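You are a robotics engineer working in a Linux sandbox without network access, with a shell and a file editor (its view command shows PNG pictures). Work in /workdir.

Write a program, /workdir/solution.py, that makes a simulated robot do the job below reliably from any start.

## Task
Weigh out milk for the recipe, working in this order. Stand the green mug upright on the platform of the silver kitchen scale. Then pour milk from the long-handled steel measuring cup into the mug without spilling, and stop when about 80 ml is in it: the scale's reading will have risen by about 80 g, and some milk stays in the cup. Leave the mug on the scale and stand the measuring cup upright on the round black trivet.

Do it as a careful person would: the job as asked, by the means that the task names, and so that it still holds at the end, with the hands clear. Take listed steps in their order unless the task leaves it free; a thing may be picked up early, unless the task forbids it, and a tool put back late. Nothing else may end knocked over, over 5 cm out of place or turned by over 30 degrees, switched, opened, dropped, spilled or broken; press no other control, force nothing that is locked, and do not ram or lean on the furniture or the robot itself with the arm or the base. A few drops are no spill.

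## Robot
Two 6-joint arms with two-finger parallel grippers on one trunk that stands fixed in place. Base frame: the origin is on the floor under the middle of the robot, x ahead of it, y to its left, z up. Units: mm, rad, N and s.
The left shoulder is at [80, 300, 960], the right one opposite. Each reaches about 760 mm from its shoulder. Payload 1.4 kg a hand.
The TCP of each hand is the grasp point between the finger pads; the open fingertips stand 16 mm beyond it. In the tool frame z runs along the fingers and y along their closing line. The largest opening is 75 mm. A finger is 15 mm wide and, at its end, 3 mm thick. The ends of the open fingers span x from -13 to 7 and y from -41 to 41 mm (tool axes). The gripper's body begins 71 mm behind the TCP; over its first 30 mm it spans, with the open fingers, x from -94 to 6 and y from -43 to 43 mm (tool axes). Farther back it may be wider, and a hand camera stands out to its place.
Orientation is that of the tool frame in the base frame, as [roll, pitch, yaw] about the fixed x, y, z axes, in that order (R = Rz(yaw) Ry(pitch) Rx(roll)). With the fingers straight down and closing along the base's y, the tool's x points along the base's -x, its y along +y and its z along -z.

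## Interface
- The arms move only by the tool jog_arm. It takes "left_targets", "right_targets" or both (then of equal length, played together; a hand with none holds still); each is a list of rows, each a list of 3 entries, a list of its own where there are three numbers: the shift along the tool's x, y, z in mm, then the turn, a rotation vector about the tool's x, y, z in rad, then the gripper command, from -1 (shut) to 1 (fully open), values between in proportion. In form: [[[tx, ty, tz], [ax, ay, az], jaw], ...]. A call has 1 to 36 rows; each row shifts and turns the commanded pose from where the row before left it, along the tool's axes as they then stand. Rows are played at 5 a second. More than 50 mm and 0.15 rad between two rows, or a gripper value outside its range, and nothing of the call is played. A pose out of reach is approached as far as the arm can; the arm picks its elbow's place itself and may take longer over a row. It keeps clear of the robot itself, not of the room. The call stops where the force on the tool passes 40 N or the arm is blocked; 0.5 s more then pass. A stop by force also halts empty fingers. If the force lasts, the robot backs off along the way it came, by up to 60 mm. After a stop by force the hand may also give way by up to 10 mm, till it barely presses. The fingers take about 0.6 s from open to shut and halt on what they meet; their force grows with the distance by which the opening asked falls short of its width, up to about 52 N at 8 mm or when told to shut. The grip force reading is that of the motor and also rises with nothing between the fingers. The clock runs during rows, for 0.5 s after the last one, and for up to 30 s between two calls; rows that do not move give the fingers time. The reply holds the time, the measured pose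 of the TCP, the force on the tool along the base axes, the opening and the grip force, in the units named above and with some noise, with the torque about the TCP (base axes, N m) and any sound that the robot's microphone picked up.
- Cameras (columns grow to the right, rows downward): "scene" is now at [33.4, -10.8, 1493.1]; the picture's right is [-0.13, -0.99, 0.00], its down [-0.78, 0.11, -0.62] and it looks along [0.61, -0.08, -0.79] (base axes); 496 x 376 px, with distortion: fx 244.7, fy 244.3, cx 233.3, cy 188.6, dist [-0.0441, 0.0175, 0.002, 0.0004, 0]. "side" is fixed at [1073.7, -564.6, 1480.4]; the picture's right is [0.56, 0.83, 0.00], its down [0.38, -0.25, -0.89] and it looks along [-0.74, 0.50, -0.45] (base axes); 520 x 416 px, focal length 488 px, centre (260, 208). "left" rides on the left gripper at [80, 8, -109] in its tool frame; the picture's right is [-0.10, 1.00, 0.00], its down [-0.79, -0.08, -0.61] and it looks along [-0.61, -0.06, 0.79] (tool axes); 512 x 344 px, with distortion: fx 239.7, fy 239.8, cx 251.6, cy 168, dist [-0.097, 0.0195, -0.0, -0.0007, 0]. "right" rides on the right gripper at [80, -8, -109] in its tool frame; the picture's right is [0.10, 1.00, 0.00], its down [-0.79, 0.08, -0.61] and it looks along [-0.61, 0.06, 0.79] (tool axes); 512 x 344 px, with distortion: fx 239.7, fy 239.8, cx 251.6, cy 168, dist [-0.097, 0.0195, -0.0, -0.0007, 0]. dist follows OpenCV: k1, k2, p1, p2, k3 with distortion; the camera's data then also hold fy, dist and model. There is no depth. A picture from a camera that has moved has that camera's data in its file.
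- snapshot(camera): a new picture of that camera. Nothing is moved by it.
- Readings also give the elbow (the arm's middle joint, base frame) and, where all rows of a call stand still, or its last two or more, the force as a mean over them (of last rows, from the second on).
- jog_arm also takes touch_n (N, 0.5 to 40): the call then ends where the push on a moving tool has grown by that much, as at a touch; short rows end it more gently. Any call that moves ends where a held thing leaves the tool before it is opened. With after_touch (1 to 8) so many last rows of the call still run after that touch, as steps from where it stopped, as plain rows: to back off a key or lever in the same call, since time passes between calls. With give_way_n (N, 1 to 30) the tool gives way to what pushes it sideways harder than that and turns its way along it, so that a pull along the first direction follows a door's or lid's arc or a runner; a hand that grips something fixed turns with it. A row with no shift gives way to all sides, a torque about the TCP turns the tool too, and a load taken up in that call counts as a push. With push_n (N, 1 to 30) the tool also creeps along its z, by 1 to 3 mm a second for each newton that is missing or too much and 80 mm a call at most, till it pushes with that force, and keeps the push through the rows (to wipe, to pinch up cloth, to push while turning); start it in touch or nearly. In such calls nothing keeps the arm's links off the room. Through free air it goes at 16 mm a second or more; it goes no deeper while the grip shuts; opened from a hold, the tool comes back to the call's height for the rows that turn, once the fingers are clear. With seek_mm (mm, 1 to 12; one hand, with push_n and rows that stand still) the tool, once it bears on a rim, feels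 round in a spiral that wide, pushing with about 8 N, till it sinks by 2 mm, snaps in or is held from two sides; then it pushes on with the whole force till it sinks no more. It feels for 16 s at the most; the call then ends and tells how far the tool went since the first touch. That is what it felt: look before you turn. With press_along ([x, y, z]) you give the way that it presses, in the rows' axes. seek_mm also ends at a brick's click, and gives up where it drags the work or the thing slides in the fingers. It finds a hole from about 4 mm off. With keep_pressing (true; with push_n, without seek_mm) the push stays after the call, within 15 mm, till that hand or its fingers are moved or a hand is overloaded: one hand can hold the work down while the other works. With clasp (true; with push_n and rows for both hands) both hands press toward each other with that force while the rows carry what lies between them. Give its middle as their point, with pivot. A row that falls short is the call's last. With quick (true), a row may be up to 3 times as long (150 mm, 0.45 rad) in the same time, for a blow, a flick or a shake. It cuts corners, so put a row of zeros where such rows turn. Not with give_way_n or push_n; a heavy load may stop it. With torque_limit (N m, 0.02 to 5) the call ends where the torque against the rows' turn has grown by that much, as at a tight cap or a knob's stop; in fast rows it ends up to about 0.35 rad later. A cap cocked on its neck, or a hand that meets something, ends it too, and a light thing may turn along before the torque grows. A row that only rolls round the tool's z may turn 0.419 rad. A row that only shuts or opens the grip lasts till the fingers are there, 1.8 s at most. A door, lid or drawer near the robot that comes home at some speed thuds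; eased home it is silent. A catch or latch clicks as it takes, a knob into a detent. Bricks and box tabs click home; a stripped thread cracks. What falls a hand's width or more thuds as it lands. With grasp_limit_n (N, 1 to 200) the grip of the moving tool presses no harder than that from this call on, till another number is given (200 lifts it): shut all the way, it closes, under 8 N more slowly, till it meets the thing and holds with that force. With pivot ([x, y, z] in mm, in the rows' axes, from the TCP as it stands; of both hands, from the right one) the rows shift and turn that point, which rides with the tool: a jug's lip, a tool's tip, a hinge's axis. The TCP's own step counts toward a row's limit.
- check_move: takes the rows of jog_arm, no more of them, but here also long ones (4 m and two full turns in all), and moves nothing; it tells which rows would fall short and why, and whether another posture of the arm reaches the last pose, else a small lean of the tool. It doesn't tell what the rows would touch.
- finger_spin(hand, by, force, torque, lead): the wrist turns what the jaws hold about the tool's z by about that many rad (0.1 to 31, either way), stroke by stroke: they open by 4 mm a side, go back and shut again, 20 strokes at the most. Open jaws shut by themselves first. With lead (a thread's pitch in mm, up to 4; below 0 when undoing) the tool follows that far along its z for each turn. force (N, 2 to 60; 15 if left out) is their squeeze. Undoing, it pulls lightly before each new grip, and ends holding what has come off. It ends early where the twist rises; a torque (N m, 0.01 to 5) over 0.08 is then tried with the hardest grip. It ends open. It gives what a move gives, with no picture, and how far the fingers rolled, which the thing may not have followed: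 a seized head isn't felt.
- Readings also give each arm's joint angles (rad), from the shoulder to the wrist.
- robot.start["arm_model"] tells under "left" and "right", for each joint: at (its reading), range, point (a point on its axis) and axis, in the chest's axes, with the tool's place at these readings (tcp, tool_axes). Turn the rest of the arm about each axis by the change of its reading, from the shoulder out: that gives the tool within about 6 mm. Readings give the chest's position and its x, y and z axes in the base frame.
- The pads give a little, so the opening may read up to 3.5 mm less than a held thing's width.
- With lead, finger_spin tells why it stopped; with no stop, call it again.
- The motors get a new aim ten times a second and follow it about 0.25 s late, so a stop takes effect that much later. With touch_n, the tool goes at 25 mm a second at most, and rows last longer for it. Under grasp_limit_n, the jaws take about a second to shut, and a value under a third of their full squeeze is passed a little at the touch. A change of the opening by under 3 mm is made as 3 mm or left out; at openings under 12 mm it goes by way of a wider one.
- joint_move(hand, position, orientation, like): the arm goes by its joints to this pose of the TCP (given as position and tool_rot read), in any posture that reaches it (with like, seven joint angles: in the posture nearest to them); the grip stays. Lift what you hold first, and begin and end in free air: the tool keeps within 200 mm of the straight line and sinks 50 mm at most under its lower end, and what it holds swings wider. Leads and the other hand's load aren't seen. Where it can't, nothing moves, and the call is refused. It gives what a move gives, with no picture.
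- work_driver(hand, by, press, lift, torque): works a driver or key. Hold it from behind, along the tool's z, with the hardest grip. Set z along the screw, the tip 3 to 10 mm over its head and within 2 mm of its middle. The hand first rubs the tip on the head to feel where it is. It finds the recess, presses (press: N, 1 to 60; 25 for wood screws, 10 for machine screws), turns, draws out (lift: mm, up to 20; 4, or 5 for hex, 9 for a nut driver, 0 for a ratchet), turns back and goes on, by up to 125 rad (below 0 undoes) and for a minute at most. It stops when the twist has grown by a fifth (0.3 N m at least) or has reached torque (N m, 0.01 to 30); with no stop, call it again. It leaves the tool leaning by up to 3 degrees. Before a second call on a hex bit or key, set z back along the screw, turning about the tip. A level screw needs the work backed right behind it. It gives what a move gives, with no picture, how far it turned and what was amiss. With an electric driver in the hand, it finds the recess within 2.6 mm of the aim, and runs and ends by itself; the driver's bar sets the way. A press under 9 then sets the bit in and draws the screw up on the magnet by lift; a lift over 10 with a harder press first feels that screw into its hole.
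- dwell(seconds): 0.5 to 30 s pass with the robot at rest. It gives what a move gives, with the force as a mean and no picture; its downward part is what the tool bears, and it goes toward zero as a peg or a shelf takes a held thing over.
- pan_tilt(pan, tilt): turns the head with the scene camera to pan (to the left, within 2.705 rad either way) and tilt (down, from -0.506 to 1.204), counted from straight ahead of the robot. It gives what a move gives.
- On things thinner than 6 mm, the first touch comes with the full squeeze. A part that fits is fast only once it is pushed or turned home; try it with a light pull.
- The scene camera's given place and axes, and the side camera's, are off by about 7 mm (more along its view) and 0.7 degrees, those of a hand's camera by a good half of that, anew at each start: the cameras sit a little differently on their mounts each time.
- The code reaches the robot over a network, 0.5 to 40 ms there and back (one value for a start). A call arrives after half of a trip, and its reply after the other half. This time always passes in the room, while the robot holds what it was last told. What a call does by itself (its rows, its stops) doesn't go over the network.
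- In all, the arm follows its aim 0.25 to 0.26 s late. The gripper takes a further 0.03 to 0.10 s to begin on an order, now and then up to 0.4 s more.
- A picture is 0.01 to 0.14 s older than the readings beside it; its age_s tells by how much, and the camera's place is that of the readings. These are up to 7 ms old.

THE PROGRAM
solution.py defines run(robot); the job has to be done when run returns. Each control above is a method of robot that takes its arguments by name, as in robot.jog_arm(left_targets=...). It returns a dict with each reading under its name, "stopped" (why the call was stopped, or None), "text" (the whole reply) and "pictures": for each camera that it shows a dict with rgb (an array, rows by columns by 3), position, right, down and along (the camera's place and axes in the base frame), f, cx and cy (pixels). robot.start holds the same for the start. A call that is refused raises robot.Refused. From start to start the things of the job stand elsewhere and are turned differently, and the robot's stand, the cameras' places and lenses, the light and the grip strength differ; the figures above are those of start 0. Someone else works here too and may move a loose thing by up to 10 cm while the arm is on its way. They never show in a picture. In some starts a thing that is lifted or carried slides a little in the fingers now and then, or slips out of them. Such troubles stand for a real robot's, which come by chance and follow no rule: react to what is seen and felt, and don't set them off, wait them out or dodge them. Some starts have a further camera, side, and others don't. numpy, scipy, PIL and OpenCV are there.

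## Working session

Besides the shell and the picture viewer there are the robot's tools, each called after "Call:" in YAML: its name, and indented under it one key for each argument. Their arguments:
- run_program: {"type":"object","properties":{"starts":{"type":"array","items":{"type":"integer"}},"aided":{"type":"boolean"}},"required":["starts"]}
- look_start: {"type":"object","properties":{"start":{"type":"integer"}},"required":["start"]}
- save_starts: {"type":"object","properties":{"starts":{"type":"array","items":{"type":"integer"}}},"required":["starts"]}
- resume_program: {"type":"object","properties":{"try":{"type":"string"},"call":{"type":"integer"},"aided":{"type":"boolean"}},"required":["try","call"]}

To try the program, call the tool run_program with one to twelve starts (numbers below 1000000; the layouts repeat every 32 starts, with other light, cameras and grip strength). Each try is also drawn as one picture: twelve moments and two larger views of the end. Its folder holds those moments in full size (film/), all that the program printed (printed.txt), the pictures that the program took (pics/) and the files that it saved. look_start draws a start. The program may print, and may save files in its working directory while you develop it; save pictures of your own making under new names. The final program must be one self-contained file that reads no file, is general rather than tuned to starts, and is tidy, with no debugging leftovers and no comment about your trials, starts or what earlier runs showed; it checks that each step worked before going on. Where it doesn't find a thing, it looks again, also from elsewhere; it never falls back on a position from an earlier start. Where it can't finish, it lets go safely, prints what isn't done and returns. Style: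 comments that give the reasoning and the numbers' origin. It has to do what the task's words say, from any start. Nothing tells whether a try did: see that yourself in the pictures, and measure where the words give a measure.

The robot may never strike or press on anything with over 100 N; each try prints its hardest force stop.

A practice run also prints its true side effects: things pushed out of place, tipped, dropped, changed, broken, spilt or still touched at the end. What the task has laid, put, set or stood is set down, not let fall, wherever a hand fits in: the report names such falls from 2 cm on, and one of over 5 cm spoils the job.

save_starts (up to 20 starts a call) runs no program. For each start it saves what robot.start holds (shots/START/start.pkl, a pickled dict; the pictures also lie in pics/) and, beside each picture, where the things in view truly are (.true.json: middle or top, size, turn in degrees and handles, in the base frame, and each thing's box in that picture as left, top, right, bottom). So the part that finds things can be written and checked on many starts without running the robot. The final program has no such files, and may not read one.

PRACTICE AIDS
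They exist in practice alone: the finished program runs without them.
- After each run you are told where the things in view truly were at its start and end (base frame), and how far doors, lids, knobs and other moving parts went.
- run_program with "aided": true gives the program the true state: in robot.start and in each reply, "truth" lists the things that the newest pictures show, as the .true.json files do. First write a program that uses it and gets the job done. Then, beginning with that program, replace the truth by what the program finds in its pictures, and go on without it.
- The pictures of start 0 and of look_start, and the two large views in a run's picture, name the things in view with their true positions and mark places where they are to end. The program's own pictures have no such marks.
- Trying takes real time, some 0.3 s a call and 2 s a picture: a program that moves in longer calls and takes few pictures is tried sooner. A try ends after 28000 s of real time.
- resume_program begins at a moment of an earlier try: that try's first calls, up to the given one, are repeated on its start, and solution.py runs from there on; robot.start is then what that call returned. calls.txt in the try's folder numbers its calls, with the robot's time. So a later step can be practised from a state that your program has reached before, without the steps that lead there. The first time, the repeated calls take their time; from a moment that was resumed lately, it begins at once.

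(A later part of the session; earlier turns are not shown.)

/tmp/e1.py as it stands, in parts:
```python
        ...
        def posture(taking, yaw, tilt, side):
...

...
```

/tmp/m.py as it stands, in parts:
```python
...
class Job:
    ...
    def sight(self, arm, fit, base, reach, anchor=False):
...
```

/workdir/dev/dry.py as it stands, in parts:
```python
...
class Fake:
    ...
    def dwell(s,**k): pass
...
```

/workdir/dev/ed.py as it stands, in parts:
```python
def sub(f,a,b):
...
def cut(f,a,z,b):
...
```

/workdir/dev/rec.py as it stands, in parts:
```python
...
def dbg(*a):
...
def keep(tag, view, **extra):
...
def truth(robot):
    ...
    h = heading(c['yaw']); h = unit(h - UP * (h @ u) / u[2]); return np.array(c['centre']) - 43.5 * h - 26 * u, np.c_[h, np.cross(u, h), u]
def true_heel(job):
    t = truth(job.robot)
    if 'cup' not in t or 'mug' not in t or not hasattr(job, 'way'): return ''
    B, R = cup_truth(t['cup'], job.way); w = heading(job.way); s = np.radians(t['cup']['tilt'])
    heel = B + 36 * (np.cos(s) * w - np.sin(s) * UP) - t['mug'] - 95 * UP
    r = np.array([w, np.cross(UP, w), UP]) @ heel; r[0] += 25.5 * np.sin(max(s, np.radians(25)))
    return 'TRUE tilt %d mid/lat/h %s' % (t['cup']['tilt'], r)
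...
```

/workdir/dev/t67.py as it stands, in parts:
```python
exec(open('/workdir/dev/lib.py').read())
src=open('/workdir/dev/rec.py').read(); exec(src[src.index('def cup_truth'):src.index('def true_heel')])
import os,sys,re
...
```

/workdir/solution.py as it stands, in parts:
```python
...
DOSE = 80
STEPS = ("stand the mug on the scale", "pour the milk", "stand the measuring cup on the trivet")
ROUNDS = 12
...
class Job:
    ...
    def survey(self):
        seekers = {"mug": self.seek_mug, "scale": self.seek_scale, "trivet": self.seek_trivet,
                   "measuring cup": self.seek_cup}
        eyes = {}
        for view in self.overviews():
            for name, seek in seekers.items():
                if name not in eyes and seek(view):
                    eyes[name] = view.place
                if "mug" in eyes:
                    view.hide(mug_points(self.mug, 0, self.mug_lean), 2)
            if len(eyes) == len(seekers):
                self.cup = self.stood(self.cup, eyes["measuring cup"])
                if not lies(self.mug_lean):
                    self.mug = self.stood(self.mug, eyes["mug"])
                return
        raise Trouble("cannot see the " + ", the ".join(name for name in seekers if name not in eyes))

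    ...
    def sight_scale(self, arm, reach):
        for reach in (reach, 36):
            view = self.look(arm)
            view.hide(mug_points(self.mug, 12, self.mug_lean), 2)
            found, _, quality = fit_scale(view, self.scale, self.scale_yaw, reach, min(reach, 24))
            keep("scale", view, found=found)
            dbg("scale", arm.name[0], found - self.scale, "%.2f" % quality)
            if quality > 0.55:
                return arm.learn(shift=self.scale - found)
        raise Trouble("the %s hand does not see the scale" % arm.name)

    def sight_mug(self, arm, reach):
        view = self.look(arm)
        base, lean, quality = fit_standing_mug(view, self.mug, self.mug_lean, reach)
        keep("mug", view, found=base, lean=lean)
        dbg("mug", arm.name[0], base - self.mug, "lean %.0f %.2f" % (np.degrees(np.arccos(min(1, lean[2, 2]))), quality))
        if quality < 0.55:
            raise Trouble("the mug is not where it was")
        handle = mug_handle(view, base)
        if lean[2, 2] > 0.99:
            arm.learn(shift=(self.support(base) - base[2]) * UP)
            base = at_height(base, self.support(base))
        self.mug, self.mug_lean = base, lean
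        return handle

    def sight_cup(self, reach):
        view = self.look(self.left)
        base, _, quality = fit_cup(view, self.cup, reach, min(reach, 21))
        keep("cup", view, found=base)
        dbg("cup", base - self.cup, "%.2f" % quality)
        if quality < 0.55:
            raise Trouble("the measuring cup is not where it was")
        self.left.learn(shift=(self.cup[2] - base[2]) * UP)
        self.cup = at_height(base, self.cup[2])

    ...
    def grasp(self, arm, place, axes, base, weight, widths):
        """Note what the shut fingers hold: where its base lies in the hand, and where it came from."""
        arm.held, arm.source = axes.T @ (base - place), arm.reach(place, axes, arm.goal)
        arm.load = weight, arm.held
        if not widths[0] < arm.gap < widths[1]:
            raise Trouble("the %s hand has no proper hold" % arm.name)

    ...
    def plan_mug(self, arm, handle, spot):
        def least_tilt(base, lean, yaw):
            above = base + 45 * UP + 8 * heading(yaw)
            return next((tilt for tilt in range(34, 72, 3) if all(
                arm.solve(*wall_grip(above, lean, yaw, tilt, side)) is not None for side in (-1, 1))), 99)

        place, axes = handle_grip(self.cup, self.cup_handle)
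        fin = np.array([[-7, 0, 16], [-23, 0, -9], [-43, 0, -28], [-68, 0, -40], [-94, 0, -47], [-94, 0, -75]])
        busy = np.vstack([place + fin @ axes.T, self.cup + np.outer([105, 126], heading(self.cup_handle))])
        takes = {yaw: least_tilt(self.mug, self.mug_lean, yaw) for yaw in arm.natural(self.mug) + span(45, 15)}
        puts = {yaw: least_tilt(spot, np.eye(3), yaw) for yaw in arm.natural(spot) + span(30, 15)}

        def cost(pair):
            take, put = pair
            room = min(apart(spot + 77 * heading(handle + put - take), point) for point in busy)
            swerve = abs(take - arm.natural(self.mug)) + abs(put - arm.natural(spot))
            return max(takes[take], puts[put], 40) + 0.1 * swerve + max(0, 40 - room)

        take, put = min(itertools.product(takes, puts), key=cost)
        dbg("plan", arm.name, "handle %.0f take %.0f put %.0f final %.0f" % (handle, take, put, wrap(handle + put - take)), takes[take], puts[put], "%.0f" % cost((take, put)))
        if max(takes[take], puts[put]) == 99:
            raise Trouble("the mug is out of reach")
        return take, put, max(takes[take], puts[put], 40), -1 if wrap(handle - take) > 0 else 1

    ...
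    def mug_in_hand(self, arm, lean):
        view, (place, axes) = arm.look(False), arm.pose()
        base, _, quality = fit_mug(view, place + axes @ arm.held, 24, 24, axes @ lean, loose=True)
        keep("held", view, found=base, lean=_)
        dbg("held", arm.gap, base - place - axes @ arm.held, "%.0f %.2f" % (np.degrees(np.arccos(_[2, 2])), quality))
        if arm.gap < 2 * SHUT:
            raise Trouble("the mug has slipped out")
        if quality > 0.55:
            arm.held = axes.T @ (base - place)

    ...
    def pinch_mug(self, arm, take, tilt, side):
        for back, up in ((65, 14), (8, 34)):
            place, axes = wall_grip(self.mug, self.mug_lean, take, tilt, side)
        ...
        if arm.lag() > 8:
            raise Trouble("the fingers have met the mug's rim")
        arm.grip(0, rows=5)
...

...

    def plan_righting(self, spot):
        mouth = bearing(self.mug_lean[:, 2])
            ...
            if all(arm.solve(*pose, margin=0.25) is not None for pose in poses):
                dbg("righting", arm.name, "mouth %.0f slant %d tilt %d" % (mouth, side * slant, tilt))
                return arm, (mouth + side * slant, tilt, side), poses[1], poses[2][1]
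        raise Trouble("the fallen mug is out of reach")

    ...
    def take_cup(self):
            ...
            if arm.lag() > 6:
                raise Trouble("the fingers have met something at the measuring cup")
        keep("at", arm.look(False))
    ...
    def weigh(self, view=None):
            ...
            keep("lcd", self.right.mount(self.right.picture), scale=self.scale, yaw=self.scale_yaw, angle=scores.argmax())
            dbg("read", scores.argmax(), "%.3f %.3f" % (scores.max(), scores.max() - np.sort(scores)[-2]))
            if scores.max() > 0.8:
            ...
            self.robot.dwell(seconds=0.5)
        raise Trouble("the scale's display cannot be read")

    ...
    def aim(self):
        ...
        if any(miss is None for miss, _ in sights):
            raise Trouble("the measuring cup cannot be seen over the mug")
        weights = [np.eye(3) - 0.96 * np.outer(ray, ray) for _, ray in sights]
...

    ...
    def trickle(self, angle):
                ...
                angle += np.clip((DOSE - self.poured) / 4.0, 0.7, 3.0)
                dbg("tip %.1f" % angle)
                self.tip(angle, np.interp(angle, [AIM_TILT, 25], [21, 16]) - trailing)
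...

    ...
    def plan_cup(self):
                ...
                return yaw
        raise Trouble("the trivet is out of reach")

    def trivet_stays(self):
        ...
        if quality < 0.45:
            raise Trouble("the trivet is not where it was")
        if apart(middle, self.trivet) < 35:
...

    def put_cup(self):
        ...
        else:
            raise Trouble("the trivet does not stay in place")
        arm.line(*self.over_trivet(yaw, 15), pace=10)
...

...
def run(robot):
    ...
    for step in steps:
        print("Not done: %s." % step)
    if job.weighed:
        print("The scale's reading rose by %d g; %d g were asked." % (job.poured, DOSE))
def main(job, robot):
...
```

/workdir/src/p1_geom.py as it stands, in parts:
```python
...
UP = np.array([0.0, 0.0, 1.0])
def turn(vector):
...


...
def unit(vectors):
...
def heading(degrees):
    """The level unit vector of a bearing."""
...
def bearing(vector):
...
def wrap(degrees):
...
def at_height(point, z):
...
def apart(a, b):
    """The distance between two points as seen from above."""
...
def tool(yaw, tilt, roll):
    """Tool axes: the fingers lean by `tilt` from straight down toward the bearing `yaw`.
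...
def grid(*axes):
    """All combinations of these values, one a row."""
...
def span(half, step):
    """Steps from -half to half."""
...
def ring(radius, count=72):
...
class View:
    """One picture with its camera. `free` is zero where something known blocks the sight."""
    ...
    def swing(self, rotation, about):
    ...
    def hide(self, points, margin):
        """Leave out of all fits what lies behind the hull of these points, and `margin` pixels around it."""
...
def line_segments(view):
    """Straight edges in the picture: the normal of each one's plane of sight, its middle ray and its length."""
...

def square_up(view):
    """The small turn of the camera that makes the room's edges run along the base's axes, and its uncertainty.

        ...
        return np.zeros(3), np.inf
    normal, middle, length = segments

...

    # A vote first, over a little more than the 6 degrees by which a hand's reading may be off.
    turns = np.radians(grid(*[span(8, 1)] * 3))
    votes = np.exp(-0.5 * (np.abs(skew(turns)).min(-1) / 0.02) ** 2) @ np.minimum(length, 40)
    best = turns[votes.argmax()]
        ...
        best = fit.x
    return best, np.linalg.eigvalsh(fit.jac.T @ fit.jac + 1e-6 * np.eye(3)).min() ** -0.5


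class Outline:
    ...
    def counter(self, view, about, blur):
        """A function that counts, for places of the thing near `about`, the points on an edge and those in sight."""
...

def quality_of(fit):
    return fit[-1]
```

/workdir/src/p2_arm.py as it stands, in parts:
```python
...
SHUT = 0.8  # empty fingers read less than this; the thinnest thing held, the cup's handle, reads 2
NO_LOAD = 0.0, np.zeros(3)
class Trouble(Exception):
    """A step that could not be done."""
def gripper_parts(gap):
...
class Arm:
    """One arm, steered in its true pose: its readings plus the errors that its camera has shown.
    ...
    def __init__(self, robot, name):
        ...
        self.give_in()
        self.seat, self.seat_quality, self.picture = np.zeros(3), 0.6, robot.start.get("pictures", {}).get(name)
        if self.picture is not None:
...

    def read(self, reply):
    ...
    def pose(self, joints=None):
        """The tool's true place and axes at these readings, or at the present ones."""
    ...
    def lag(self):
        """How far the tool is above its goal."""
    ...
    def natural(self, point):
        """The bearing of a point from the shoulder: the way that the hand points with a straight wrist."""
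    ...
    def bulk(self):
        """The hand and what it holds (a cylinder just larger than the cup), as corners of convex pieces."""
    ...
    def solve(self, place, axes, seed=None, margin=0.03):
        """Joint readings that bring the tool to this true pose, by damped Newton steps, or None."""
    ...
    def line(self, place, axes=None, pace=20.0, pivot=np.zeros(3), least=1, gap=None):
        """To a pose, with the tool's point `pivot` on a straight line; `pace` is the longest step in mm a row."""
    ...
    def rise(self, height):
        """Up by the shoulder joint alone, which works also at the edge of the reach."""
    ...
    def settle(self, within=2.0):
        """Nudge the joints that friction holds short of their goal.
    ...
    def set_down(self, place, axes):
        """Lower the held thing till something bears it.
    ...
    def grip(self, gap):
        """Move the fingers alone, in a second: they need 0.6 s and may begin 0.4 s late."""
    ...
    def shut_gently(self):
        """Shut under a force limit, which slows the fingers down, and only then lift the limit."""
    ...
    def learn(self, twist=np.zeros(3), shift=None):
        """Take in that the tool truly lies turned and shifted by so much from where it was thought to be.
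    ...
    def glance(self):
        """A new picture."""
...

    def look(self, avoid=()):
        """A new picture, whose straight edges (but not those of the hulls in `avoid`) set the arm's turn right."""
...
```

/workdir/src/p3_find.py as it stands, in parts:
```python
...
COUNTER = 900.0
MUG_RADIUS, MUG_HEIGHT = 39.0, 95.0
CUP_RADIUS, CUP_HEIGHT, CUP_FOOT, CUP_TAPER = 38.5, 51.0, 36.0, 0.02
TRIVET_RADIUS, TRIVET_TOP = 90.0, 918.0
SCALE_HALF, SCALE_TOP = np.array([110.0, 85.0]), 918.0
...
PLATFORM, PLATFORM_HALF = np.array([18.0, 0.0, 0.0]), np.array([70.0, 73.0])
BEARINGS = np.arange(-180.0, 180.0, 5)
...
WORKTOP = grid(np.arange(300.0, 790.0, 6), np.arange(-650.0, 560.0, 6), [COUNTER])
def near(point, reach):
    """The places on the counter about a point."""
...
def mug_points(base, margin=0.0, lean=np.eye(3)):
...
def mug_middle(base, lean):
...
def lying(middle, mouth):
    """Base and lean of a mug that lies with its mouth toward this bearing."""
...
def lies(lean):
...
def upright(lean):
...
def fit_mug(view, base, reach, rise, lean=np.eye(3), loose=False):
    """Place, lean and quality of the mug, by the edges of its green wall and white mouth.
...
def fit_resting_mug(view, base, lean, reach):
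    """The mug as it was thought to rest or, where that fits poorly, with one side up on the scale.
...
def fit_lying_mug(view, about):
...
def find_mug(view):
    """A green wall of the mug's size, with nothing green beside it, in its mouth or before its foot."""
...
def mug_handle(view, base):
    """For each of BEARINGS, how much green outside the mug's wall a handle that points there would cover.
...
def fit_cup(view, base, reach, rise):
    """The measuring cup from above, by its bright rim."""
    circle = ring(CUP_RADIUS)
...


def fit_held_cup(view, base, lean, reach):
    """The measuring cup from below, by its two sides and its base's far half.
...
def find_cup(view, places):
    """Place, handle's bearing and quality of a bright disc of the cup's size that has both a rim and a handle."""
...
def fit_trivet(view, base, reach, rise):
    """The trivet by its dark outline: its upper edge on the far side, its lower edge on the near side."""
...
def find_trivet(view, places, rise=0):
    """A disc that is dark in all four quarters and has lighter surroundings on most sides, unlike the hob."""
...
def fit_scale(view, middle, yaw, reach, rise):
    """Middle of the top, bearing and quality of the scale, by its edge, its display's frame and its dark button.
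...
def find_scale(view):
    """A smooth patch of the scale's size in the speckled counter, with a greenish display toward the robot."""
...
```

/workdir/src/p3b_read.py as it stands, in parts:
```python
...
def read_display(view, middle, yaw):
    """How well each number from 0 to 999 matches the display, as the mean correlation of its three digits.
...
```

```bash
cd /workdir && for f in runs/02[678]*/dbg.txt runs/037*/dbg.txt; do grep -m1 "^read" $f; done | sort -k4 -n | head -5; cat > /tmp/e4.py <<'EOF'
exec(open('/workdir/dev/ed.py').read())
cut(G,"def square_up(view):","    normal, middle, length = segments",'''def square_up(view, most):
    """The turn of the camera that makes the room's edges run along the base's axes, or None where it is unsure.

    The robot stands square to the counter, whose edges, tiles and cupboard doors all run along those axes.
    The turn is sought within `most` degrees about each axis.
    """
    segments = line_segments(view)
    if segments is None:
        return None
''')
sub(G,'''    # A vote first, over a little more than the 6 degrees by which a hand's reading may be off.
    turns = np.radians(grid(*[span(8, 1)] * 3))
''','''    # First the segments vote, each by its length, with a tolerance of about a degree.
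    turns = np.radians(grid(*[span(most, 1)] * 3))
''')
sub(G,'''    return best, np.linalg.eigvalsh(fit.jac.T @ fit.jac + 1e-6 * np.eye(3)).min() ** -0.5
''','''    dbg(" sq", np.degrees(best), "%.2f" % np.degrees(np.linalg.eigvalsh(fit.jac.T @ fit.jac).min() ** -0.5), used.sum())
    # Sure means good to 0.01 rad about every axis.
    sure = np.linalg.eigvalsh(fit.jac.T @ fit.jac).min() > 0.01 ** -2
    return best if sure and np.abs(best).max() < np.radians(most) else None
''')
sub(G,'''def quality_of(fit):
    return fit[-1]
''','''def quality_of(fit):
    return fit[-1]


def surest(candidates):
    """Of pairs of a fit and the quality that it needs, the fit that exceeds its need by most, or None."""
    fit, need = max(candidates, key=lambda pair: quality_of(pair[0]) - pair[1])
    dbg("   sure", [("%.2f" % quality_of(f), n) for f, n in candidates], fit[0])
    return fit if quality_of(fit) > need else None
''')
cut(A,"    def look(self, avoid=()):",None,'''    def look(self, avoid=(), most=10):
        """A new picture, whose straight edges (but not those of the hulls in `avoid`) set the arm's turn right.

        The hand is mostly up to 6 degrees off; the 10 leave room for the camera's mount and an unlucky posture.
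        """
        view = self.glance()
        for points in avoid:
            view.hide(points, 10)
        twist = square_up(view, most)
        if twist is not None:
            self.learn(twist=twist)
        return self.view()
''')
s=open('/workdir/dev/rec.py').read()
s=s.replace(" or not hasattr(job, 'way')","").replace("job.way","way_of(job)").replace("def true_heel(job):","def way_of(job): return job.left.natural(job.mug) + POUR_YAW + POUR_WAY\ndef true_heel(job):")
open('/workdir/dev/rec.py','w').write(s)
EOF
python3 /tmp/e4.py; cat > src/p4_job.py <<'EOF'


# ---------------------------------------------------------------------------------------------------- The job

DOSE = 80  # g
STEPS = ("stand the mug on the scale", "pour the milk", "stand the measuring cup on the trivet")
ROUNDS = 12  # two do the job; the others allow for things that slip, fall over or are moved
MUG_WEIGHT, CUP_WEIGHT = 3.0, 2.5  # N: the mug by the scale, the filled cup by how far it bends the arm
# The mug goes a little toward the right front of the platform, which leaves the hand room at the cup's handle.
MUG_SPOT = PLATFORM + [-8, -10, 0]
# The cup's handle is taken near the bowl, for a short lever, by a hand that points 55 degrees to the left of the
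# handle's bearing: so the hand's broad fin clears the bowl and its wrist the mug.
GRIP_REACH, GRIP_SKEW = 74.0, 55.0
# For the pour the hand points 35 degrees to the right of the line from its shoulder and tips the cup 110 degrees
# to the left of its fingers. That keeps the hand off the mug, and the cup in the other hand's sight.
POUR_YAW, POUR_WAY = -35.0, 110.0
# Milk begins to run at 25 degrees or more, so the cup is aimed at 10; at 75 it is as good as empty.
AIM_TILT, MOST_TILT = 10.0, 75.0
FILLS = 4.0  # g of milk for each degree: somewhat over what a cup of this size gives, so as not to overshoot


def wall_grip(base, lean, yaw, tilt, side):
    """The pose that pinches the mug's wall on its left (side 1) or right (-1); the mug is wider than the hand opens.

    Yaw and tilt count in the mug's own axes.
    """
    slope = np.radians(tilt)
    depth = np.interp(tilt, [30, 70], [16, 7])  # a flatter finger cannot go as deep
    # The inner finger's tip ends 17 mm ahead of the TCP and its back crosses the rim's height behind it. That
    # stretch is centred on a chord of the mouth, whose inner radius is 35 mm; the TCP lies between chord and wall.
    half = ((depth + 7 * np.sin(slope)) * np.tan(slope) + 7 * np.cos(slope) + 17) / 2
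    out = (np.sqrt(35 ** 2 - half ** 2) + MUG_RADIUS) / 2
    offset = (MUG_HEIGHT - depth) * UP + (half - 17) * heading(yaw) + side * out * heading(yaw + 90)
    return base + lean @ offset, lean @ tool(yaw, tilt, 0)


def handle_grip(base, handle):
    """The pose that clamps the cup's flat handle from above and below, 3 mm past its middle line."""
    place = base + (CUP_HEIGHT - 1) * UP + GRIP_REACH * heading(handle) + 3 * heading(handle + GRIP_SKEW)
    return place, tool(handle + GRIP_SKEW, 90, 90)


class Job:
    """What is known of the things, and the steps. Places are as the head camera gives them; each hand's `error` is
    set so that its own camera agrees."""

    def __init__(self, robot):
        self.robot = robot
        self.left, self.right = Arm(robot, "left"), Arm(robot, "right")
        self.mug, self.mug_lean, self.mug_handle = None, None, None
        self.cup, self.cup_handle = None, None
        self.scale, self.scale_yaw, self.trivet = None, 0.0, None  # scale and trivet by the middle of their tops
        self.empty, self.poured, self.weighed = None, 0, False  # the reading before the pour, and its rise since
        self.mouth_to_scale = False  # which way a fallen mug is taken to lie

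    # Finding things with the head camera

    def overviews(self):
        """Pictures of the counter, as long as more are asked for: ahead, to either side, then from both hands."""
        for pan, tilt in ((0.0, 0.8), (0.3, 0.7), (-0.3, 0.7)):
            self.robot.pan_tilt(pan=pan, tilt=tilt)
            view = View(self.robot.snapshot(camera="scene")["pictures"]["scene"])
            twist = square_up(view, 3)  # four times the 0.7 degrees by which this camera is off
            if twist is not None:
                view.swing(turn(twist), view.place)
            keep("scene", view)
            yield view
        for arm in (self.right, self.left):
            yield arm.look()

    def on_scale(self, offset):
        return self.scale + turn(UP * np.radians(self.scale_yaw)) @ offset

    def over_scale(self, point, middle, half):
        """Whether a point is over this rectangle of the scale's top."""
        offset = (point - self.on_scale(middle)) @ turn(UP * np.radians(self.scale_yaw))
        return bool(np.all(np.abs(offset[:2]) <= half))

    def support(self, point):
        """The height of what a thing stands on at this point."""
        if self.over_scale(point, np.zeros(3), SCALE_HALF):
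            return SCALE_TOP
        return TRIVET_TOP if apart(point, self.trivet) < TRIVET_RADIUS else COUNTER

    def stood(self, base, eye):
        """A thing was sought as if on the counter. If it could be on the scale or the trivet instead, it is there."""
        ray = base + 40 * UP - eye  # to about the middle of its outline
        higher = base + ray * (SCALE_TOP - COUNTER) / ray[2]
        return higher if self.support(higher) > COUNTER else base

    # Each seeker tells whether the picture shows its thing. The quality needed lies between what the thing and
    # what the kitchen's clutter score, and is lower for a narrower search, which leaves less room for chance.

    def seek_mug(self, view):
        fit = find_mug(view)
        if quality_of(fit) < 0.65:
            fallen = fit_lying_mug(view, fit[0])
            dbg("  lying", fallen[0], 100 * fallen[1][:, 2], "%.2f" % fallen[2])
            if lies(fallen[1]) and quality_of(fallen) > max(0.7, quality_of(fit) + 0.2):
                fit = fallen
        dbg("  mug", fit[0], "%.2f" % fit[2])
        # A mug that leans on the scale's edge fits poorly, but well enough for a hand to look closer.
        if quality_of(fit) < 0.4:
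            return False
        self.mug, self.mug_lean, self.mug_handle = fit[0], fit[1], mug_handle(view, fit[0])
        return True

    def seek_scale(self, view):
        candidates = [(find_scale(view), 0.48)]
        if self.scale is not None:
            # The mug hides part of it and is mirrored in it; a weak fit right where it was before is no chance.
            again = fit_scale(view, self.scale, self.scale_yaw, 21, 0)
            candidates.append((again, 0.36 if apart(again[0], self.scale) < 8 else 0.48))
        fit = surest(candidates)
        if fit:
            self.scale, self.scale_yaw, _ = fit
        return bool(fit)

    def seek_trivet(self, view):
        candidates = [(find_trivet(view, WORKTOP), 0.63)]
        if self.trivet is not None:
            candidates.append((fit_trivet(view, at_height(self.trivet, COUNTER), 24, 0), 0.45))
        fit = surest(candidates)
        if fit:
            self.trivet = at_height(fit[0], TRIVET_TOP)
        return bool(fit)

    def seek_cup(self, view):
        candidates = [(find_cup(view, WORKTOP), 0.65)]
        if self.cup is not None:
            # Where it was, and as far around as someone may have moved it.
            candidates += [(find_cup(view, near(self.cup, reach)), need) for reach, need in ((36, 0.27), (130, 0.45))]
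        fit = surest(candidates)
        if fit:
            self.cup, self.cup_handle, _ = fit
        return bool(fit)

    def survey(self):
        """Find all four things afresh."""
        seekers = {"mug": self.seek_mug, "scale": self.seek_scale, "trivet": self.seek_trivet,
                   "measuring cup": self.seek_cup}
        eyes = {}
        for view in self.overviews():
            for name, seek in seekers.items():
                if name not in eyes and seek(view):
                    eyes[name] = view.place
                if "mug" in eyes:
                    view.hide(mug_points(self.mug, 0, self.mug_lean), 2)
            if len(eyes) == len(seekers):
                self.cup = self.stood(self.cup, eyes["measuring cup"])
                if not lies(self.mug_lean):
                    self.mug = self.stood(self.mug, eyes["mug"])
                return
        raise Trouble("cannot see the " + ", the ".join(name for name in seekers if name not in eyes))

    # Looking closer with a hand. `reach` is how far the thing may be from where it is expected: about 35 mm at the
    # first look, about 12 after it. If it is not within that, it has been moved, and the round begins again.

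    def look(self, arm, most=10):
        """A hand's picture, squared up without the slanting edges of the other hand and the trivet's ribs."""
        other = self.left if arm is self.right else self.right
        return arm.look(other.bulk() + [self.trivet + ring(TRIVET_RADIUS + 10)], most)

    def peer(self, arm, point, back, up, swerve=0.0, least=25, gap=None):
        """Bring the hand behind and above a point, as steep as its wrist allows, so that its camera sees it."""
        yaw = arm.natural(point) + swerve
        place = point - back * heading(yaw) + up * UP
        tilt = next((tilt for tilt in range(least, 70, 5) if arm.solve(place, tool(yaw, tilt, 0)) is not None), 70)
        arm.swing(place, tool(yaw, tilt, 0), gap)

    def sight_scale(self, arm, reach):
        """Set the arm right by the scale."""
        for search in (reach, 36):
            view = self.look(arm)
            view.hide(mug_points(self.mug, 12, self.mug_lean), 2)
            found, _, quality = fit_scale(view, self.scale, self.scale_yaw, search, min(search, 24))
            keep("scale", view, found=found)
            dbg("scale", arm.name[0], found - self.scale, "%.2f" % quality)
            if quality > 0.52:
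                arm.learn(shift=self.scale - found)
                return
        raise Trouble("the %s hand does not see the scale" % arm.name)

    def sight_mug(self, arm, reach):
        """Take the mug's place from this hand's picture, and the hand's height from the mug. Gives mug_handle."""
        view = self.look(arm)
        base, lean, quality = fit_resting_mug(view, self.mug, self.mug_lean, reach)
        keep("mug", view, found=base, lean=lean)
        dbg("mug", arm.name[0], base - self.mug, "lean %.0f %.2f" % (np.degrees(np.arccos(min(1, lean[2, 2]))), quality))
        if quality < 0.52:
            raise Trouble("the mug is not where it was")
        handle = mug_handle(view, base)
        if upright(lean):
            arm.learn(shift=(self.support(base) - base[2]) * UP)
            base = at_height(base, self.support(base))
        self.mug, self.mug_lean = base, lean
        return handle

    def sight_cup(self, reach):
        """Take the cup's place from the left hand's picture, and that hand's height from the cup."""
        view = self.look(self.left)
        base, _, quality = fit_cup(view, self.cup, reach, min(reach, 21))
        keep("cup", view, found=base)
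        dbg("cup", base - self.cup, "%.2f" % quality)
        if quality < 0.47:
            raise Trouble("the measuring cup is not where it was")
        self.left.learn(shift=(self.cup[2] - base[2]) * UP)
        self.cup = at_height(base, self.cup[2])

    def anchor(self, view, reach):
        """Shift this picture's camera so that it shows the mug at its place on the scale. Gives the shift."""
        fit = fit_mug(view, self.mug, reach, reach)
        if quality_of(fit) < 0.58:
            fit = max(fit, fit_mug(view, self.mug, 1.7 * reach, 1.7 * reach), key=quality_of)
        dbg("watch", fit[0] - self.mug, "%.2f" % fit[2]) if reach > 9 or fit[2] < 0.6 else None
        keep("watch", copy.deepcopy(view), found=fit[0]) if reach > 9 or fit[2] < 0.6 else None
        if quality_of(fit) < 0.48:
            raise Trouble("the mug is not where it was")
        view.place += self.mug - fit[0]
        return self.mug - fit[0]

    # Taking, letting go and getting out of the way

    def park(self, arm):
        """High and to the side: out of the head camera's sight of the counter and out of the other arm's way."""
        side = 1 if arm is self.left else -1
        arm.swing(np.array([280, 420 * side, 1150.0]), tool(15 * side, 40, 0))

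    def withdraw(self, arm):
        place = arm.pose()[0]
        if place[2] < COUNTER:
            # A hand that hangs before the cupboards comes up away from their handles and the counter's edge.
            arm.shift([-25, 0, 45])
            arm.line(at_height(place, 1040) - [30, 0, 0], tool(0, 25, 0))
        else:
            arm.rise(1090 - place[2])  # from there on the fingers pass well over the mug on the scale
        self.park(arm)

    def grasp(self, arm, place, axes, base, weight, widths):
        """Note what the shut fingers hold, and check that their opening lies between these widths."""
        arm.held, arm.source = axes.T @ (base - place), arm.reach(place, axes, arm.goal)
        arm.load = weight, arm.held
        if not widths[0] < arm.gap < widths[1]:
            raise Trouble("the %s hand has no proper hold" % arm.name)

    def release(self, arm):
        (gap, way_out), arm.way_out = arm.way_out, None
        arm.held, arm.load, arm.sagging = None, NO_LOAD, False
        arm.grip(gap)
        arm.shift(arm.pose(arm.goal)[1] @ way_out, pace=8)

    def clear_hands(self):
        """From any state to parked, empty hands; what is still held is set down where it was taken."""
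        for arm in (self.left, self.right):
            if arm.held is not None and arm.gap > SHUT:
                place, axes = arm.pose(arm.source)
                height = max(arm.pose()[0][2], place[2] + 35)
                arm.shift(15 * UP, pace=8)
                arm.line(at_height(place, height), axes, pace=10)
                arm.set_down(place, axes)
            if arm.way_out is not None:
                self.release(arm)
            self.withdraw(arm)
            arm.error = np.zeros(9)  # it was learnt for one place, and may be what went wrong

    # The mug

    def route_mug(self):
        """The arm for the mug and where it puts it: on the scale or, if no arm reaches both, first beside it."""
        beside = at_height(self.on_scale([-40, np.copysign(165, self.mug[1] - self.scale[1]), 0]), COUNTER)
        for spot in (self.on_scale(MUG_SPOT), beside):
            stretch = {arm: max(apart(arm.points[0], point) for point in (self.mug, spot))
                       for arm in (self.left, self.right)}
            arm = min(stretch, key=stretch.get)
            if stretch[arm] < 630:  # the reach of an arm whose hand slopes down
                break
        return arm, spot

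    def plan_mug(self, arm, handle, spot):
        """The hand's yaw for taking and for putting, its tilt, and the side of the wall: away from the handle.

        A steep hand grips deepest and a straight wrist is surest. Above all, the mug's handle is to end up 40 mm
        clear of the cup's handle and of the hand that will take it.
        """
        def least_tilt(base, lean, yaw):
            above = base + 45 * UP + 8 * heading(yaw)
            return next((tilt for tilt in range(40, 72, 3) if all(
                arm.solve(*wall_grip(above, lean, yaw, tilt, side)) is not None for side in (-1, 1))), np.inf)

        takes = {yaw: least_tilt(self.mug, self.mug_lean, yaw) for yaw in arm.natural(self.mug) + span(45, 15)}
        puts = {yaw: least_tilt(spot, np.eye(3), yaw) for yaw in arm.natural(spot) + span(30, 15)}
        place, axes = handle_grip(self.cup, self.cup_handle)
        fin = np.array([[-7, 0, 16], [-23, 0, -9], [-43, 0, -28], [-68, 0, -40], [-94, 0, -47], [-94, 0, -75]])
        busy = np.vstack([place + fin @ axes.T, self.cup + np.outer([105, 126], heading(self.cup_handle))])

        def cost(pair):
            take, put = pair
            tip = spot + 2 * MUG_RADIUS * heading(handle + put - take)
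            swerve = abs(take - arm.natural(self.mug)) + abs(put - arm.natural(spot))
            return max(takes[take], puts[put]) + 0.1 * swerve + max(0, 40 - min(apart(tip, point) for point in busy))

        take, put = min(itertools.product(takes, puts), key=cost)
        dbg("plan", arm.name, "handle %.0f take %.0f put %.0f final %.0f" % (handle, take, put, wrap(handle + put - take)), takes[take], puts[put], "%.0f" % cost((take, put)))
        if np.isinf(cost((take, put))):
            raise Trouble("the mug is out of reach")
        return take, put, max(takes[take], puts[put]), -1 if wrap(handle - take) > 0 else 1

    def pinch_mug(self, arm, yaw, tilt, side):
        """Two more looks from ever nearer, then down over the rim and shut. Gives the mug's lean in tool axes."""
        for back, up in ((65, 14), (8, 34)):
            place, axes = wall_grip(self.mug, self.mug_lean, yaw, tilt, side)
            arm.line(place - back * axes[:, 2] + up * self.mug_lean[:, 2], axes, pace=15)
            self.sight_mug(arm, 12)
        place, axes = wall_grip(self.mug, self.mug_lean, yaw, tilt, side)
        outward = self.mug_lean @ (40 * UP - 7 * heading(yaw))
        arm.line(place + 0.75 * outward, axes, pace=6)
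        arm.settle()
        arm.way_out = 42, axes.T @ outward  # any wider, and the inner finger would catch the mouth's far wall
        arm.line(place, axes, pace=6)
        arm.settle()
        dbg("at mug", arm.pose()[0] - place)
        if arm.lag() > 8:
            raise Trouble("the fingers have met the mug's rim")
        arm.grip(0)
        dbg("gap", arm.gap)
        self.grasp(arm, place, axes, self.mug, MUG_WEIGHT, (2.5, 18))  # flat pads on the curved wall read 7 to 12
        return axes.T @ self.mug_lean

    def mug_in_hand(self, arm, lean):
        """Check that the mug is still held, and see where: it may have slid in the fingers."""
        view, (place, axes) = arm.glance(), arm.pose()
        if arm.gap < 2 * SHUT:
            raise Trouble("the mug has slipped out")
        fit = fit_mug(view, place + axes @ arm.held, 24, 24, axes @ lean, loose=True)
        keep("held", view, found=fit[0], lean=fit[1])
        dbg("held", arm.gap, fit[0] - place - axes @ arm.held, "%.0f %.2f" % (np.degrees(np.arccos(min(1, fit[1][2, 2]))), fit[2]))
        if quality_of(fit) > 0.55:
            arm.held = axes.T @ (fit[0] - place)

    def stand_mug(self, arm, spot, axes, lean):
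        self.mug_in_hand(arm, lean)
        arm.line(spot + 18 * UP - axes @ arm.held, pace=8)
        arm.set_down(spot - axes @ arm.held, axes)
        self.release(arm)

    def move_mug(self):
        arm, spot = self.route_mug()
        # The held mug will block the camera, so the arm's error at the scale is learnt first and kept for later.
        # An opening of 48 mm leaves each finger over 15 mm of room beside the wall.
        self.peer(arm, self.scale, 175, 170, gap=48)
        self.sight_scale(arm, 30)
        at_scale = arm.error.copy()
        self.peer(arm, self.mug, 110, 170)
        handle = BEARINGS[np.argmax(self.mug_handle + self.sight_mug(arm, 35))]
        take, put, tilt, side = self.plan_mug(arm, handle, spot)
        lean = self.pinch_mug(arm, take, tilt, side)
        # It is carried only as high over the scale as the arm's errors demand.
        axes = tool(take, tilt, 0)
        arm.line(at_height(self.mug, SCALE_TOP + 24) - axes @ arm.held, axes, pace=10, pivot=arm.held)
        self.mug_in_hand(arm, lean)
        clearance = (arm.pose()[0] + axes @ arm.held)[2] - SCALE_TOP
        if clearance < 12:
            arm.rise(18 - clearance)
        arm.error, axes = at_scale, tool(put, tilt, 0)
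        arm.line(at_height(spot, SCALE_TOP + 22) - axes @ arm.held, axes, pace=15)
        self.stand_mug(arm, spot, axes, lean)

    def plan_righting(self, spot):
        """An arm and a pinch near the top of the lying mug's mouth, with which it can also stand the mug up.

        Gives the arm, the pinch, a pose above it to come from, and the tool's axes when the mug is upright.
        """
        mouth, arms = bearing(self.mug_lean[:, 2]), (self.left, self.right)
        # At a slant of 90 the hand would be level, which takes nearly all of the wrist's range.
        for tilt, slant, side, arm in itertools.product(range(46, 71, 6), (75, 55, 90), (-1, 1), arms):
            pinch = mouth + side * slant, tilt, side
            place, axes = wall_grip(self.mug, self.mug_lean, *pinch)
            above = place - 65 * axes[:, 2] + 70 * UP, axes
            stood = wall_grip(spot + 50 * UP, np.eye(3), arm.natural(spot), tilt, side)
            if all(arm.solve(*pose, margin=0.25) is not None for pose in ((place, axes), above, stood)):
                dbg("righting", arm.name, "mouth %.0f slant %d tilt %d" % (mouth, side * slant, tilt))
                return arm, pinch, above, stood[1]
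        raise Trouble("the fallen mug is out of reach")

    def right_mug(self):
        """Stand a fallen mug up where it lies."""
        # Its two ends look alike from afar. What tips off the scale's edge falls with its mouth away from the scale;
        # should the fingers find no wall at that end, the next round takes the other.
        middle = mug_middle(self.mug, self.mug_lean)
        if (self.mug_lean[:, 2] @ (middle - self.scale) > 0) == self.mouth_to_scale:
            self.mug, self.mug_lean = lying(middle, bearing(-self.mug_lean[:, 2]))
        spot = at_height(middle + 15 * unit(middle - self.scale), COUNTER)
        arm, pinch, above, axes = self.plan_righting(spot)
        self.peer(arm, spot, 110, 170, gap=48)
        self.sight_mug(arm, 35)
        wrist_straight = arm.error.copy()
        arm.swing(*above)
        self.sight_mug(arm, 35)
        try:
            lean = self.pinch_mug(arm, *pinch)
        finally:
            self.mouth_to_scale ^= arm.gap < SHUT
        # Turning about its middle, the mug reaches 23 mm lower than it lies; it has to clear the scale too.
        arm.shift(55 * UP, pace=10)
        arm.error = wrist_straight
        arm.line(spot + 50 * UP - axes @ arm.held, axes, pace=12, pivot=mug_middle(arm.held, lean))
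        self.stand_mug(arm, spot, axes, lean)

    # The scale's display

    def to_display(self, known=False):
        """Bring the right hand before the scale, where its camera sees the display, the mug and the cup above it.

        Its fingers are shut and rolled aside, so that they hide none of these and stay off the scale and its button.
        """
        place, axes = self.on_scale(np.array([-162.0, -79, 48])), tool(self.scale_yaw + 40, 50, 105)
        self.right.swing(place + [-40, -50, 40], axes, gap=0)
        if not known:
            self.sight_scale(self.right, 30)
        self.right.line(place, axes)
        self.sight_scale(self.right, 9)

    def from_display(self):
        self.right.shift([-40, -50, 30])
        self.park(self.right)

    def weigh(self, view):
        """The scale's reading in this picture from the right hand, or else in a new one."""
        for _ in range(3):
            scores = read_display(view, self.scale, self.scale_yaw)
            if self.empty is not None:
                # Between two digits that match alike, the one is taken that goes with the reading before.
                expected = self.empty + self.poured
                scores[max(0, expected - 20):expected + DOSE] += 0.02
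            keep("lcd", view, scale=self.scale, yaw=self.scale_yaw, angle=scores.argmax())
            dbg("read", scores.argmax(), "%.3f %.3f" % (scores.max(), scores.max() - np.sort(scores)[-2]))
            if scores.max() > 0.8:  # legible digits match by 0.9 or more
                return int(scores.argmax())
            self.robot.dwell(seconds=0.5)
            view = self.right.glance()
        raise Trouble("the scale's display cannot be read")

    # The measuring cup

    def take_cup(self):
        """Lift the cup by its handle, higher than the mug. Gives the arm's error as it is at the cup."""
        arm = self.left
        # The held cup will block the camera, so the error over the mug is learnt first, in nearly the pouring pose.
        arm.glance()  # the fingers are still wide open, which shows best how the camera sits
        yaw = arm.natural(self.mug) + POUR_YAW + 10
        axes = tool(yaw, 70, 90)
        arm.swing(self.mug + 175 * UP - 75 * heading(yaw) - 10 * axes[:, 0], axes, gap=36)
        shift = self.anchor(self.look(arm), 35)
        arm.learn(shift=shift)
        at_mug = arm.error.copy()
        # Three looks on the way down to the level grip.
        yaw = self.cup_handle + GRIP_SKEW
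        for back, up, pitch, aside, reach in ((70, 85, 30, 25, 33), (60, 45, 20, 15, 12), (55, 30, 15, 10, 9)):
            place, axes = handle_grip(self.cup, self.cup_handle)
            arm.line(place - back * axes[:, 2] + up * UP + aside * axes[:, 0], tool(yaw, 90 - pitch, 90))
            self.sight_cup(reach)
        place, axes = handle_grip(self.cup, self.cup_handle)
        arm.way_out = 26, -45 * axes.T @ heading(self.cup_handle + 90)
        # The handle is only 32 mm above the scale, and the hand's rail reaches 44 mm below the TCP over the scale's
        # side. So the hand comes in nose down, with that end of the rail rolled up. It levels out as far as it can
        # before it shuts, and shuts slowly, since the fingers jerk the cup into their own plane.
        for back, up, pitch, roll, gap in ((48, 2, 7, -5, 36), (0, 2, 7, -5, 36), (0, 3, 2.5, -4, 24)):
            nosed = turn(np.radians(roll) * axes[:, 2]) @ tool(yaw, 90 - pitch, 90)
            arm.line(place - back * axes[:, 2] + up * UP, nosed, pace=6, gap=gap)
            arm.settle(1.5)
            dbg("at cup", arm.pose()[0] - place + back * axes[:, 2] - up * UP)
            if arm.lag() > 6:
                raise Trouble("the fingers have met something at the measuring cup")
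        arm.shut_gently()
        dbg("shut", arm.gap, arm.pose()[0] - place)
        self.grasp(arm, place, axes, self.cup, CUP_WEIGHT, (SHUT, 6))
        # Up till its base is 50 mm over the mug's rim, and a little nearer, where the arm sags less.
        arm.line(place + 25 * UP, axes, pace=5)
        above = at_height(place, SCALE_TOP + MUG_HEIGHT + CUP_HEIGHT + 50)
        arm.line(above - 60 * heading(arm.natural(place)), pace=10)
        dbg("lift", arm.gap, arm.pose()[0] - arm.pose(arm.goal)[0])
        if arm.gap < SHUT:
            raise Trouble("the measuring cup has slipped out")
        at_cup, arm.error = arm.error, at_mug
        return at_cup

    def tip(self, angle, high, pace=6.0):
        """Hold the cup over the mug at this tilt, with its heel (its base's lowest point) so high over the rim.

        The cup has no spout: some milk falls from the lip and some runs down the wall and drips from the heel. So
        the point midway between the two is kept over the mug's middle. It goes a little ahead at first, and back as
        the stream shoots farther.
        """
        arm = self.left
        yaw = arm.natural(self.mug) + POUR_YAW
        level, way = tool(yaw, 90, 90), heading(yaw + POUR_WAY)
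        heel = arm.held + CUP_FOOT * level.T @ way
        axes = turn(np.cross(UP, way) * np.radians(angle)) @ level
        width = CUP_HEIGHT * np.sin(np.radians(max(angle, 25)))
        ahead = np.interp(angle, [35, 50], [3, -1]) - width / 2
        arm.load = CUP_WEIGHT - self.poured / 100, arm.held
        arm.line(self.mug + ahead * way + (MUG_HEIGHT + high) * UP - axes @ heel, axes, pace=pace, pivot=heel, least=3)

    def spot_cup(self, view, mug_reach, reach):
        """In a picture of the right hand: how far the cup, as against the mug, lies from where the left arm takes
        it to be (None if it is not seen), and the line of sight to it, along which that is unsure."""
        self.anchor(view, mug_reach)
        place, axes = self.left.pose()
        for part in gripper_parts(self.left.gap):
            view.hide(place + part @ axes.T, 2)
        view.hide(mug_points(self.mug), 1)
        expected = place + axes @ self.left.held
        base, _, quality = fit_held_cup(view, expected, axes[:, [2, 0, 1]], reach)  # the cup's axis is the tool's y
        keep("spot", view, found=base, lean=axes[:, [2, 0, 1]], reach=reach, expected=expected, mug=self.mug, truth=truth(self.robot), way=way_of(self))
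        dbg("spot", base - expected, "%.2f" % quality, true_heel(self))
        return (base - expected if quality > 0.4 else None), unit(base - view.place)

    def aim(self):
        """Set the left arm right by two pictures of the cup over the mug, one from the side and one from the front."""
        arm, at_display = self.right, self.right.error.copy()
        # From the side, a level hand has its camera at about the height of the mug's rim. It gets there by a point
        # farther off and higher. Little but slanting edges shows from there, so they may turn it only a little.
        farther, side, axes = self.mug + [-45, -190, 130], self.mug + [-40, -140, 85], tool(60, 90, -90)
        self.from_display()
        arm.swing(farther, axes)
        arm.line(side, axes)
        try:
            sights = [self.spot_cup(self.look(arm, most=2), 30, 18)]
        finally:
            arm.line(farther, axes)
        self.park(arm)
        arm.error = at_display
        self.to_display(known=True)
        sights.append(self.spot_cup(arm.view(), 15, 18))
        if any(miss is None for miss, _ in sights):
            raise Trouble("the measuring cup cannot be seen over the mug")
        # A picture is five times less sure along its line of sight than across it, so that way weighs 0.04.
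        weights = [np.eye(3) - 0.96 * np.outer(ray, ray) for _, ray in sights]
        self.left.error[6:] += np.linalg.solve(sum(weights), sum(w @ miss for w, (miss, _) in zip(weights, sights)))

    def trickle(self, angle):
        """Tip on step by step till the scale shows the dose or the cup needs a new aim, then tip back a little,
        which stops the milk at once. Gives the steepest tilt."""
        arm, strayed, trailing = self.left, np.zeros(3), 0.0
        try:
            self.tip(angle, 21)
            while angle < MOST_TILT:
                self.poured = self.weigh(self.right.glance()) - self.empty
                miss, ray = self.spot_cup(self.right.view(), 9, 12)
                if self.poured >= DOSE or miss is None:
                    break
                # Small misses across the line of sight are followed. The mug's mouth leaves the milk about 7 mm to
                # either side; after more than that, the cup may have slid along the line of sight as well.
                across = miss - (miss @ ray) * ray
                strayed += 0.7 * across
                arm.error[6:] += 0.7 * across
                if np.linalg.norm(across) > 7 or np.linalg.norm(strayed) > 14:
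                    break
                # Steps of 3 degrees keep the stream slow; under 0.7 the wrist's friction would swallow them.
                angle += np.clip((DOSE - self.poured) / FILLS, 0.7, 3.0)
                dbg("tip %.1f" % angle)
                # The heel comes down to 16 mm over the rim, allowing for how far the arm trails its goal.
                trailing = np.clip(0.6 * trailing + 0.4 * arm.lag(), -10, 10)
                self.tip(angle, np.interp(angle, [AIM_TILT, 25], [21, 16]) - trailing)
        finally:
            self.tip(angle - 10, 24)
        return angle

    def pour(self):
        arm = self.left
        # A first look while the cup is high enough to clear the mug whatever the arm's error.
        self.tip(0, 50, pace=12)
        self.look(arm)
        self.tip(AIM_TILT, 42)
        miss, _ = self.spot_cup(self.look(self.right), 15, 33)
        if miss is None:
            raise Trouble("the measuring cup cannot be seen over the mug")
        arm.error[6:] += miss
        angle = AIM_TILT
        for _ in range(4):
            self.tip(angle, 26)
            arm.settle()
            self.aim()
            steepest = self.trickle(angle)
            angle = max(AIM_TILT, steepest - 10)
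            self.robot.dwell(seconds=2.0)  # the last drops land in the mug and the reading comes to rest
            self.poured = self.weigh(self.right.glance()) - self.empty
            dbg("poured", self.poured)
            self.weighed = self.poured >= 0.95 * DOSE or steepest >= MOST_TILT
            if self.weighed:
                break
        self.tip(AIM_TILT, 26, pace=8)
        self.tip(0, 50, pace=8)

    def over_trivet(self, yaw, up):
        axes = tool(yaw, 90, 90)
        return self.trivet + up * UP - axes @ self.left.held, axes

    def plan_cup(self):
        """The first yaw at which the level hand can come down on the trivet and draw off the handle sideways."""
        arm = self.left
        for yaw in arm.natural(self.trivet) + np.arange(-10, 90, 5):
            place, axes = self.over_trivet(yaw, -15)
            away = place - 50 * heading(yaw + 90 - GRIP_SKEW)
            if all(arm.solve(point, axes, margin=0.06) is not None for point in (place, away, place + 160 * UP)):
                return yaw
        raise Trouble("the trivet is out of reach")

    def trivet_stays(self):
        """Whether the trivet is still under the cup, where the head cannot see it; if not, notes its new place."""
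        self.peer(self.right, self.trivet, 250, 150, swerve=25, least=50)
        view = self.look(self.right)
        for part in self.left.bulk():
            view.hide(part, 2)
        self.park(self.right)
        middle, _, quality = find_trivet(view, near(self.trivet, 130), rise=15)
        keep("trivet", view, found=middle, trivet=self.trivet)
        dbg("trivet", middle - self.trivet, "%.2f" % quality)
        if quality < 0.45:
            raise Trouble("the trivet is not where it was")
        # 35 mm is the right hand's own error here, and less than the 54 mm that the trivet leaves around the cup.
        if apart(middle, self.trivet) < 35:
            return True
        self.trivet = at_height(middle, TRIVET_TOP)
        return False

    def put_cup(self, error):
        """Stand the cup on the trivet; `error` is the arm's error low over the counter."""
        arm = self.left
        arm.rise(10)
        arm.error = error
        self.from_display()
        for _ in range(4):
            yaw = self.plan_cup()
            arm.line(*self.over_trivet(yaw, MUG_HEIGHT + 45), pace=15, pivot=arm.held)
            arm.line(*self.over_trivet(yaw, 80), pace=12)
            if self.trivet_stays():
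                break
        else:
            raise Trouble("the trivet does not stay in place")
        arm.line(*self.over_trivet(yaw, 15), pace=10)
        arm.set_down(*self.over_trivet(yaw, 0))
        self.cup = self.trivet.copy()
        self.release(arm)

    # The order of work

    def left_to_do(self):
        """The open steps by the last survey: mug and cup count only if all of their foot is on platform and trivet."""
        on_platform = not lies(self.mug_lean) and self.over_scale(self.mug, PLATFORM, PLATFORM_HALF - MUG_RADIUS)
        on_trivet = self.cup[2] > COUNTER and apart(self.cup, self.trivet) < TRIVET_RADIUS - CUP_RADIUS
        return [step for step, done in zip(STEPS, (on_platform, self.weighed, on_trivet)) if not done]

    def do(self, step):
        if step == STEPS[0] and lies(self.mug_lean):
            self.right_mug()
        elif step == STEPS[0]:
            self.move_mug()
        else:
            self.to_display()
            if self.empty is None:
                self.empty = self.weigh(self.right.glance())
            error = self.take_cup()
            if step == STEPS[1]:
                self.pour()
            self.put_cup(error)


def run(robot):
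    job, steps = Job(robot), STEPS
    for rounds_left in range(ROUNDS, -1, -1):
        try:
            job.clear_hands()
            job.survey()
            steps = job.left_to_do()
            dbg("TODO", [s[:14] for s in steps], robot.n)
            if not steps or not rounds_left:
                break
            job.do(steps[0])
        except Trouble as trouble:
            print("Letting go and looking again: %s." % trouble)
            dbg("TROUBLE", trouble, robot.n)
    for step in steps:
        print("Not done: %s." % step)
    if job.empty is not None:
        print("The scale's reading rose by %d g; %d g were asked." % (job.poured, DOSE))
EOF
cat > build.sh <<'EOF'
#!/bin/sh
# usage: build.sh main.py [nodev]
cat src/p1_geom.py src/p2_arm.py src/p3_find.py src/p3b_read.py "$1" > solution.py
if [ -z "$2" ]; then cat dev/rec.py >> solution.py; else sed -i -E '/^ *(dbg|keep)\(/d' solution.py; fi
python3 -m py_compile solution.py
EOF
./build.sh src/p4_job.py nodev; awk 'length>120{print FILENAME": "FNR": "length}' solution.py; python3 -m pyflakes solution.py 2>&1 | head; wc solution.py
```

```text
read 300 0.914 0.050
read 300 0.915 0.054
read 300 0.926 0.054
read 300 0.950 0.054
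read 300 0.951 0.054
python3.13: No module named pyflakes
 1615 11045 82705 solution.py
```

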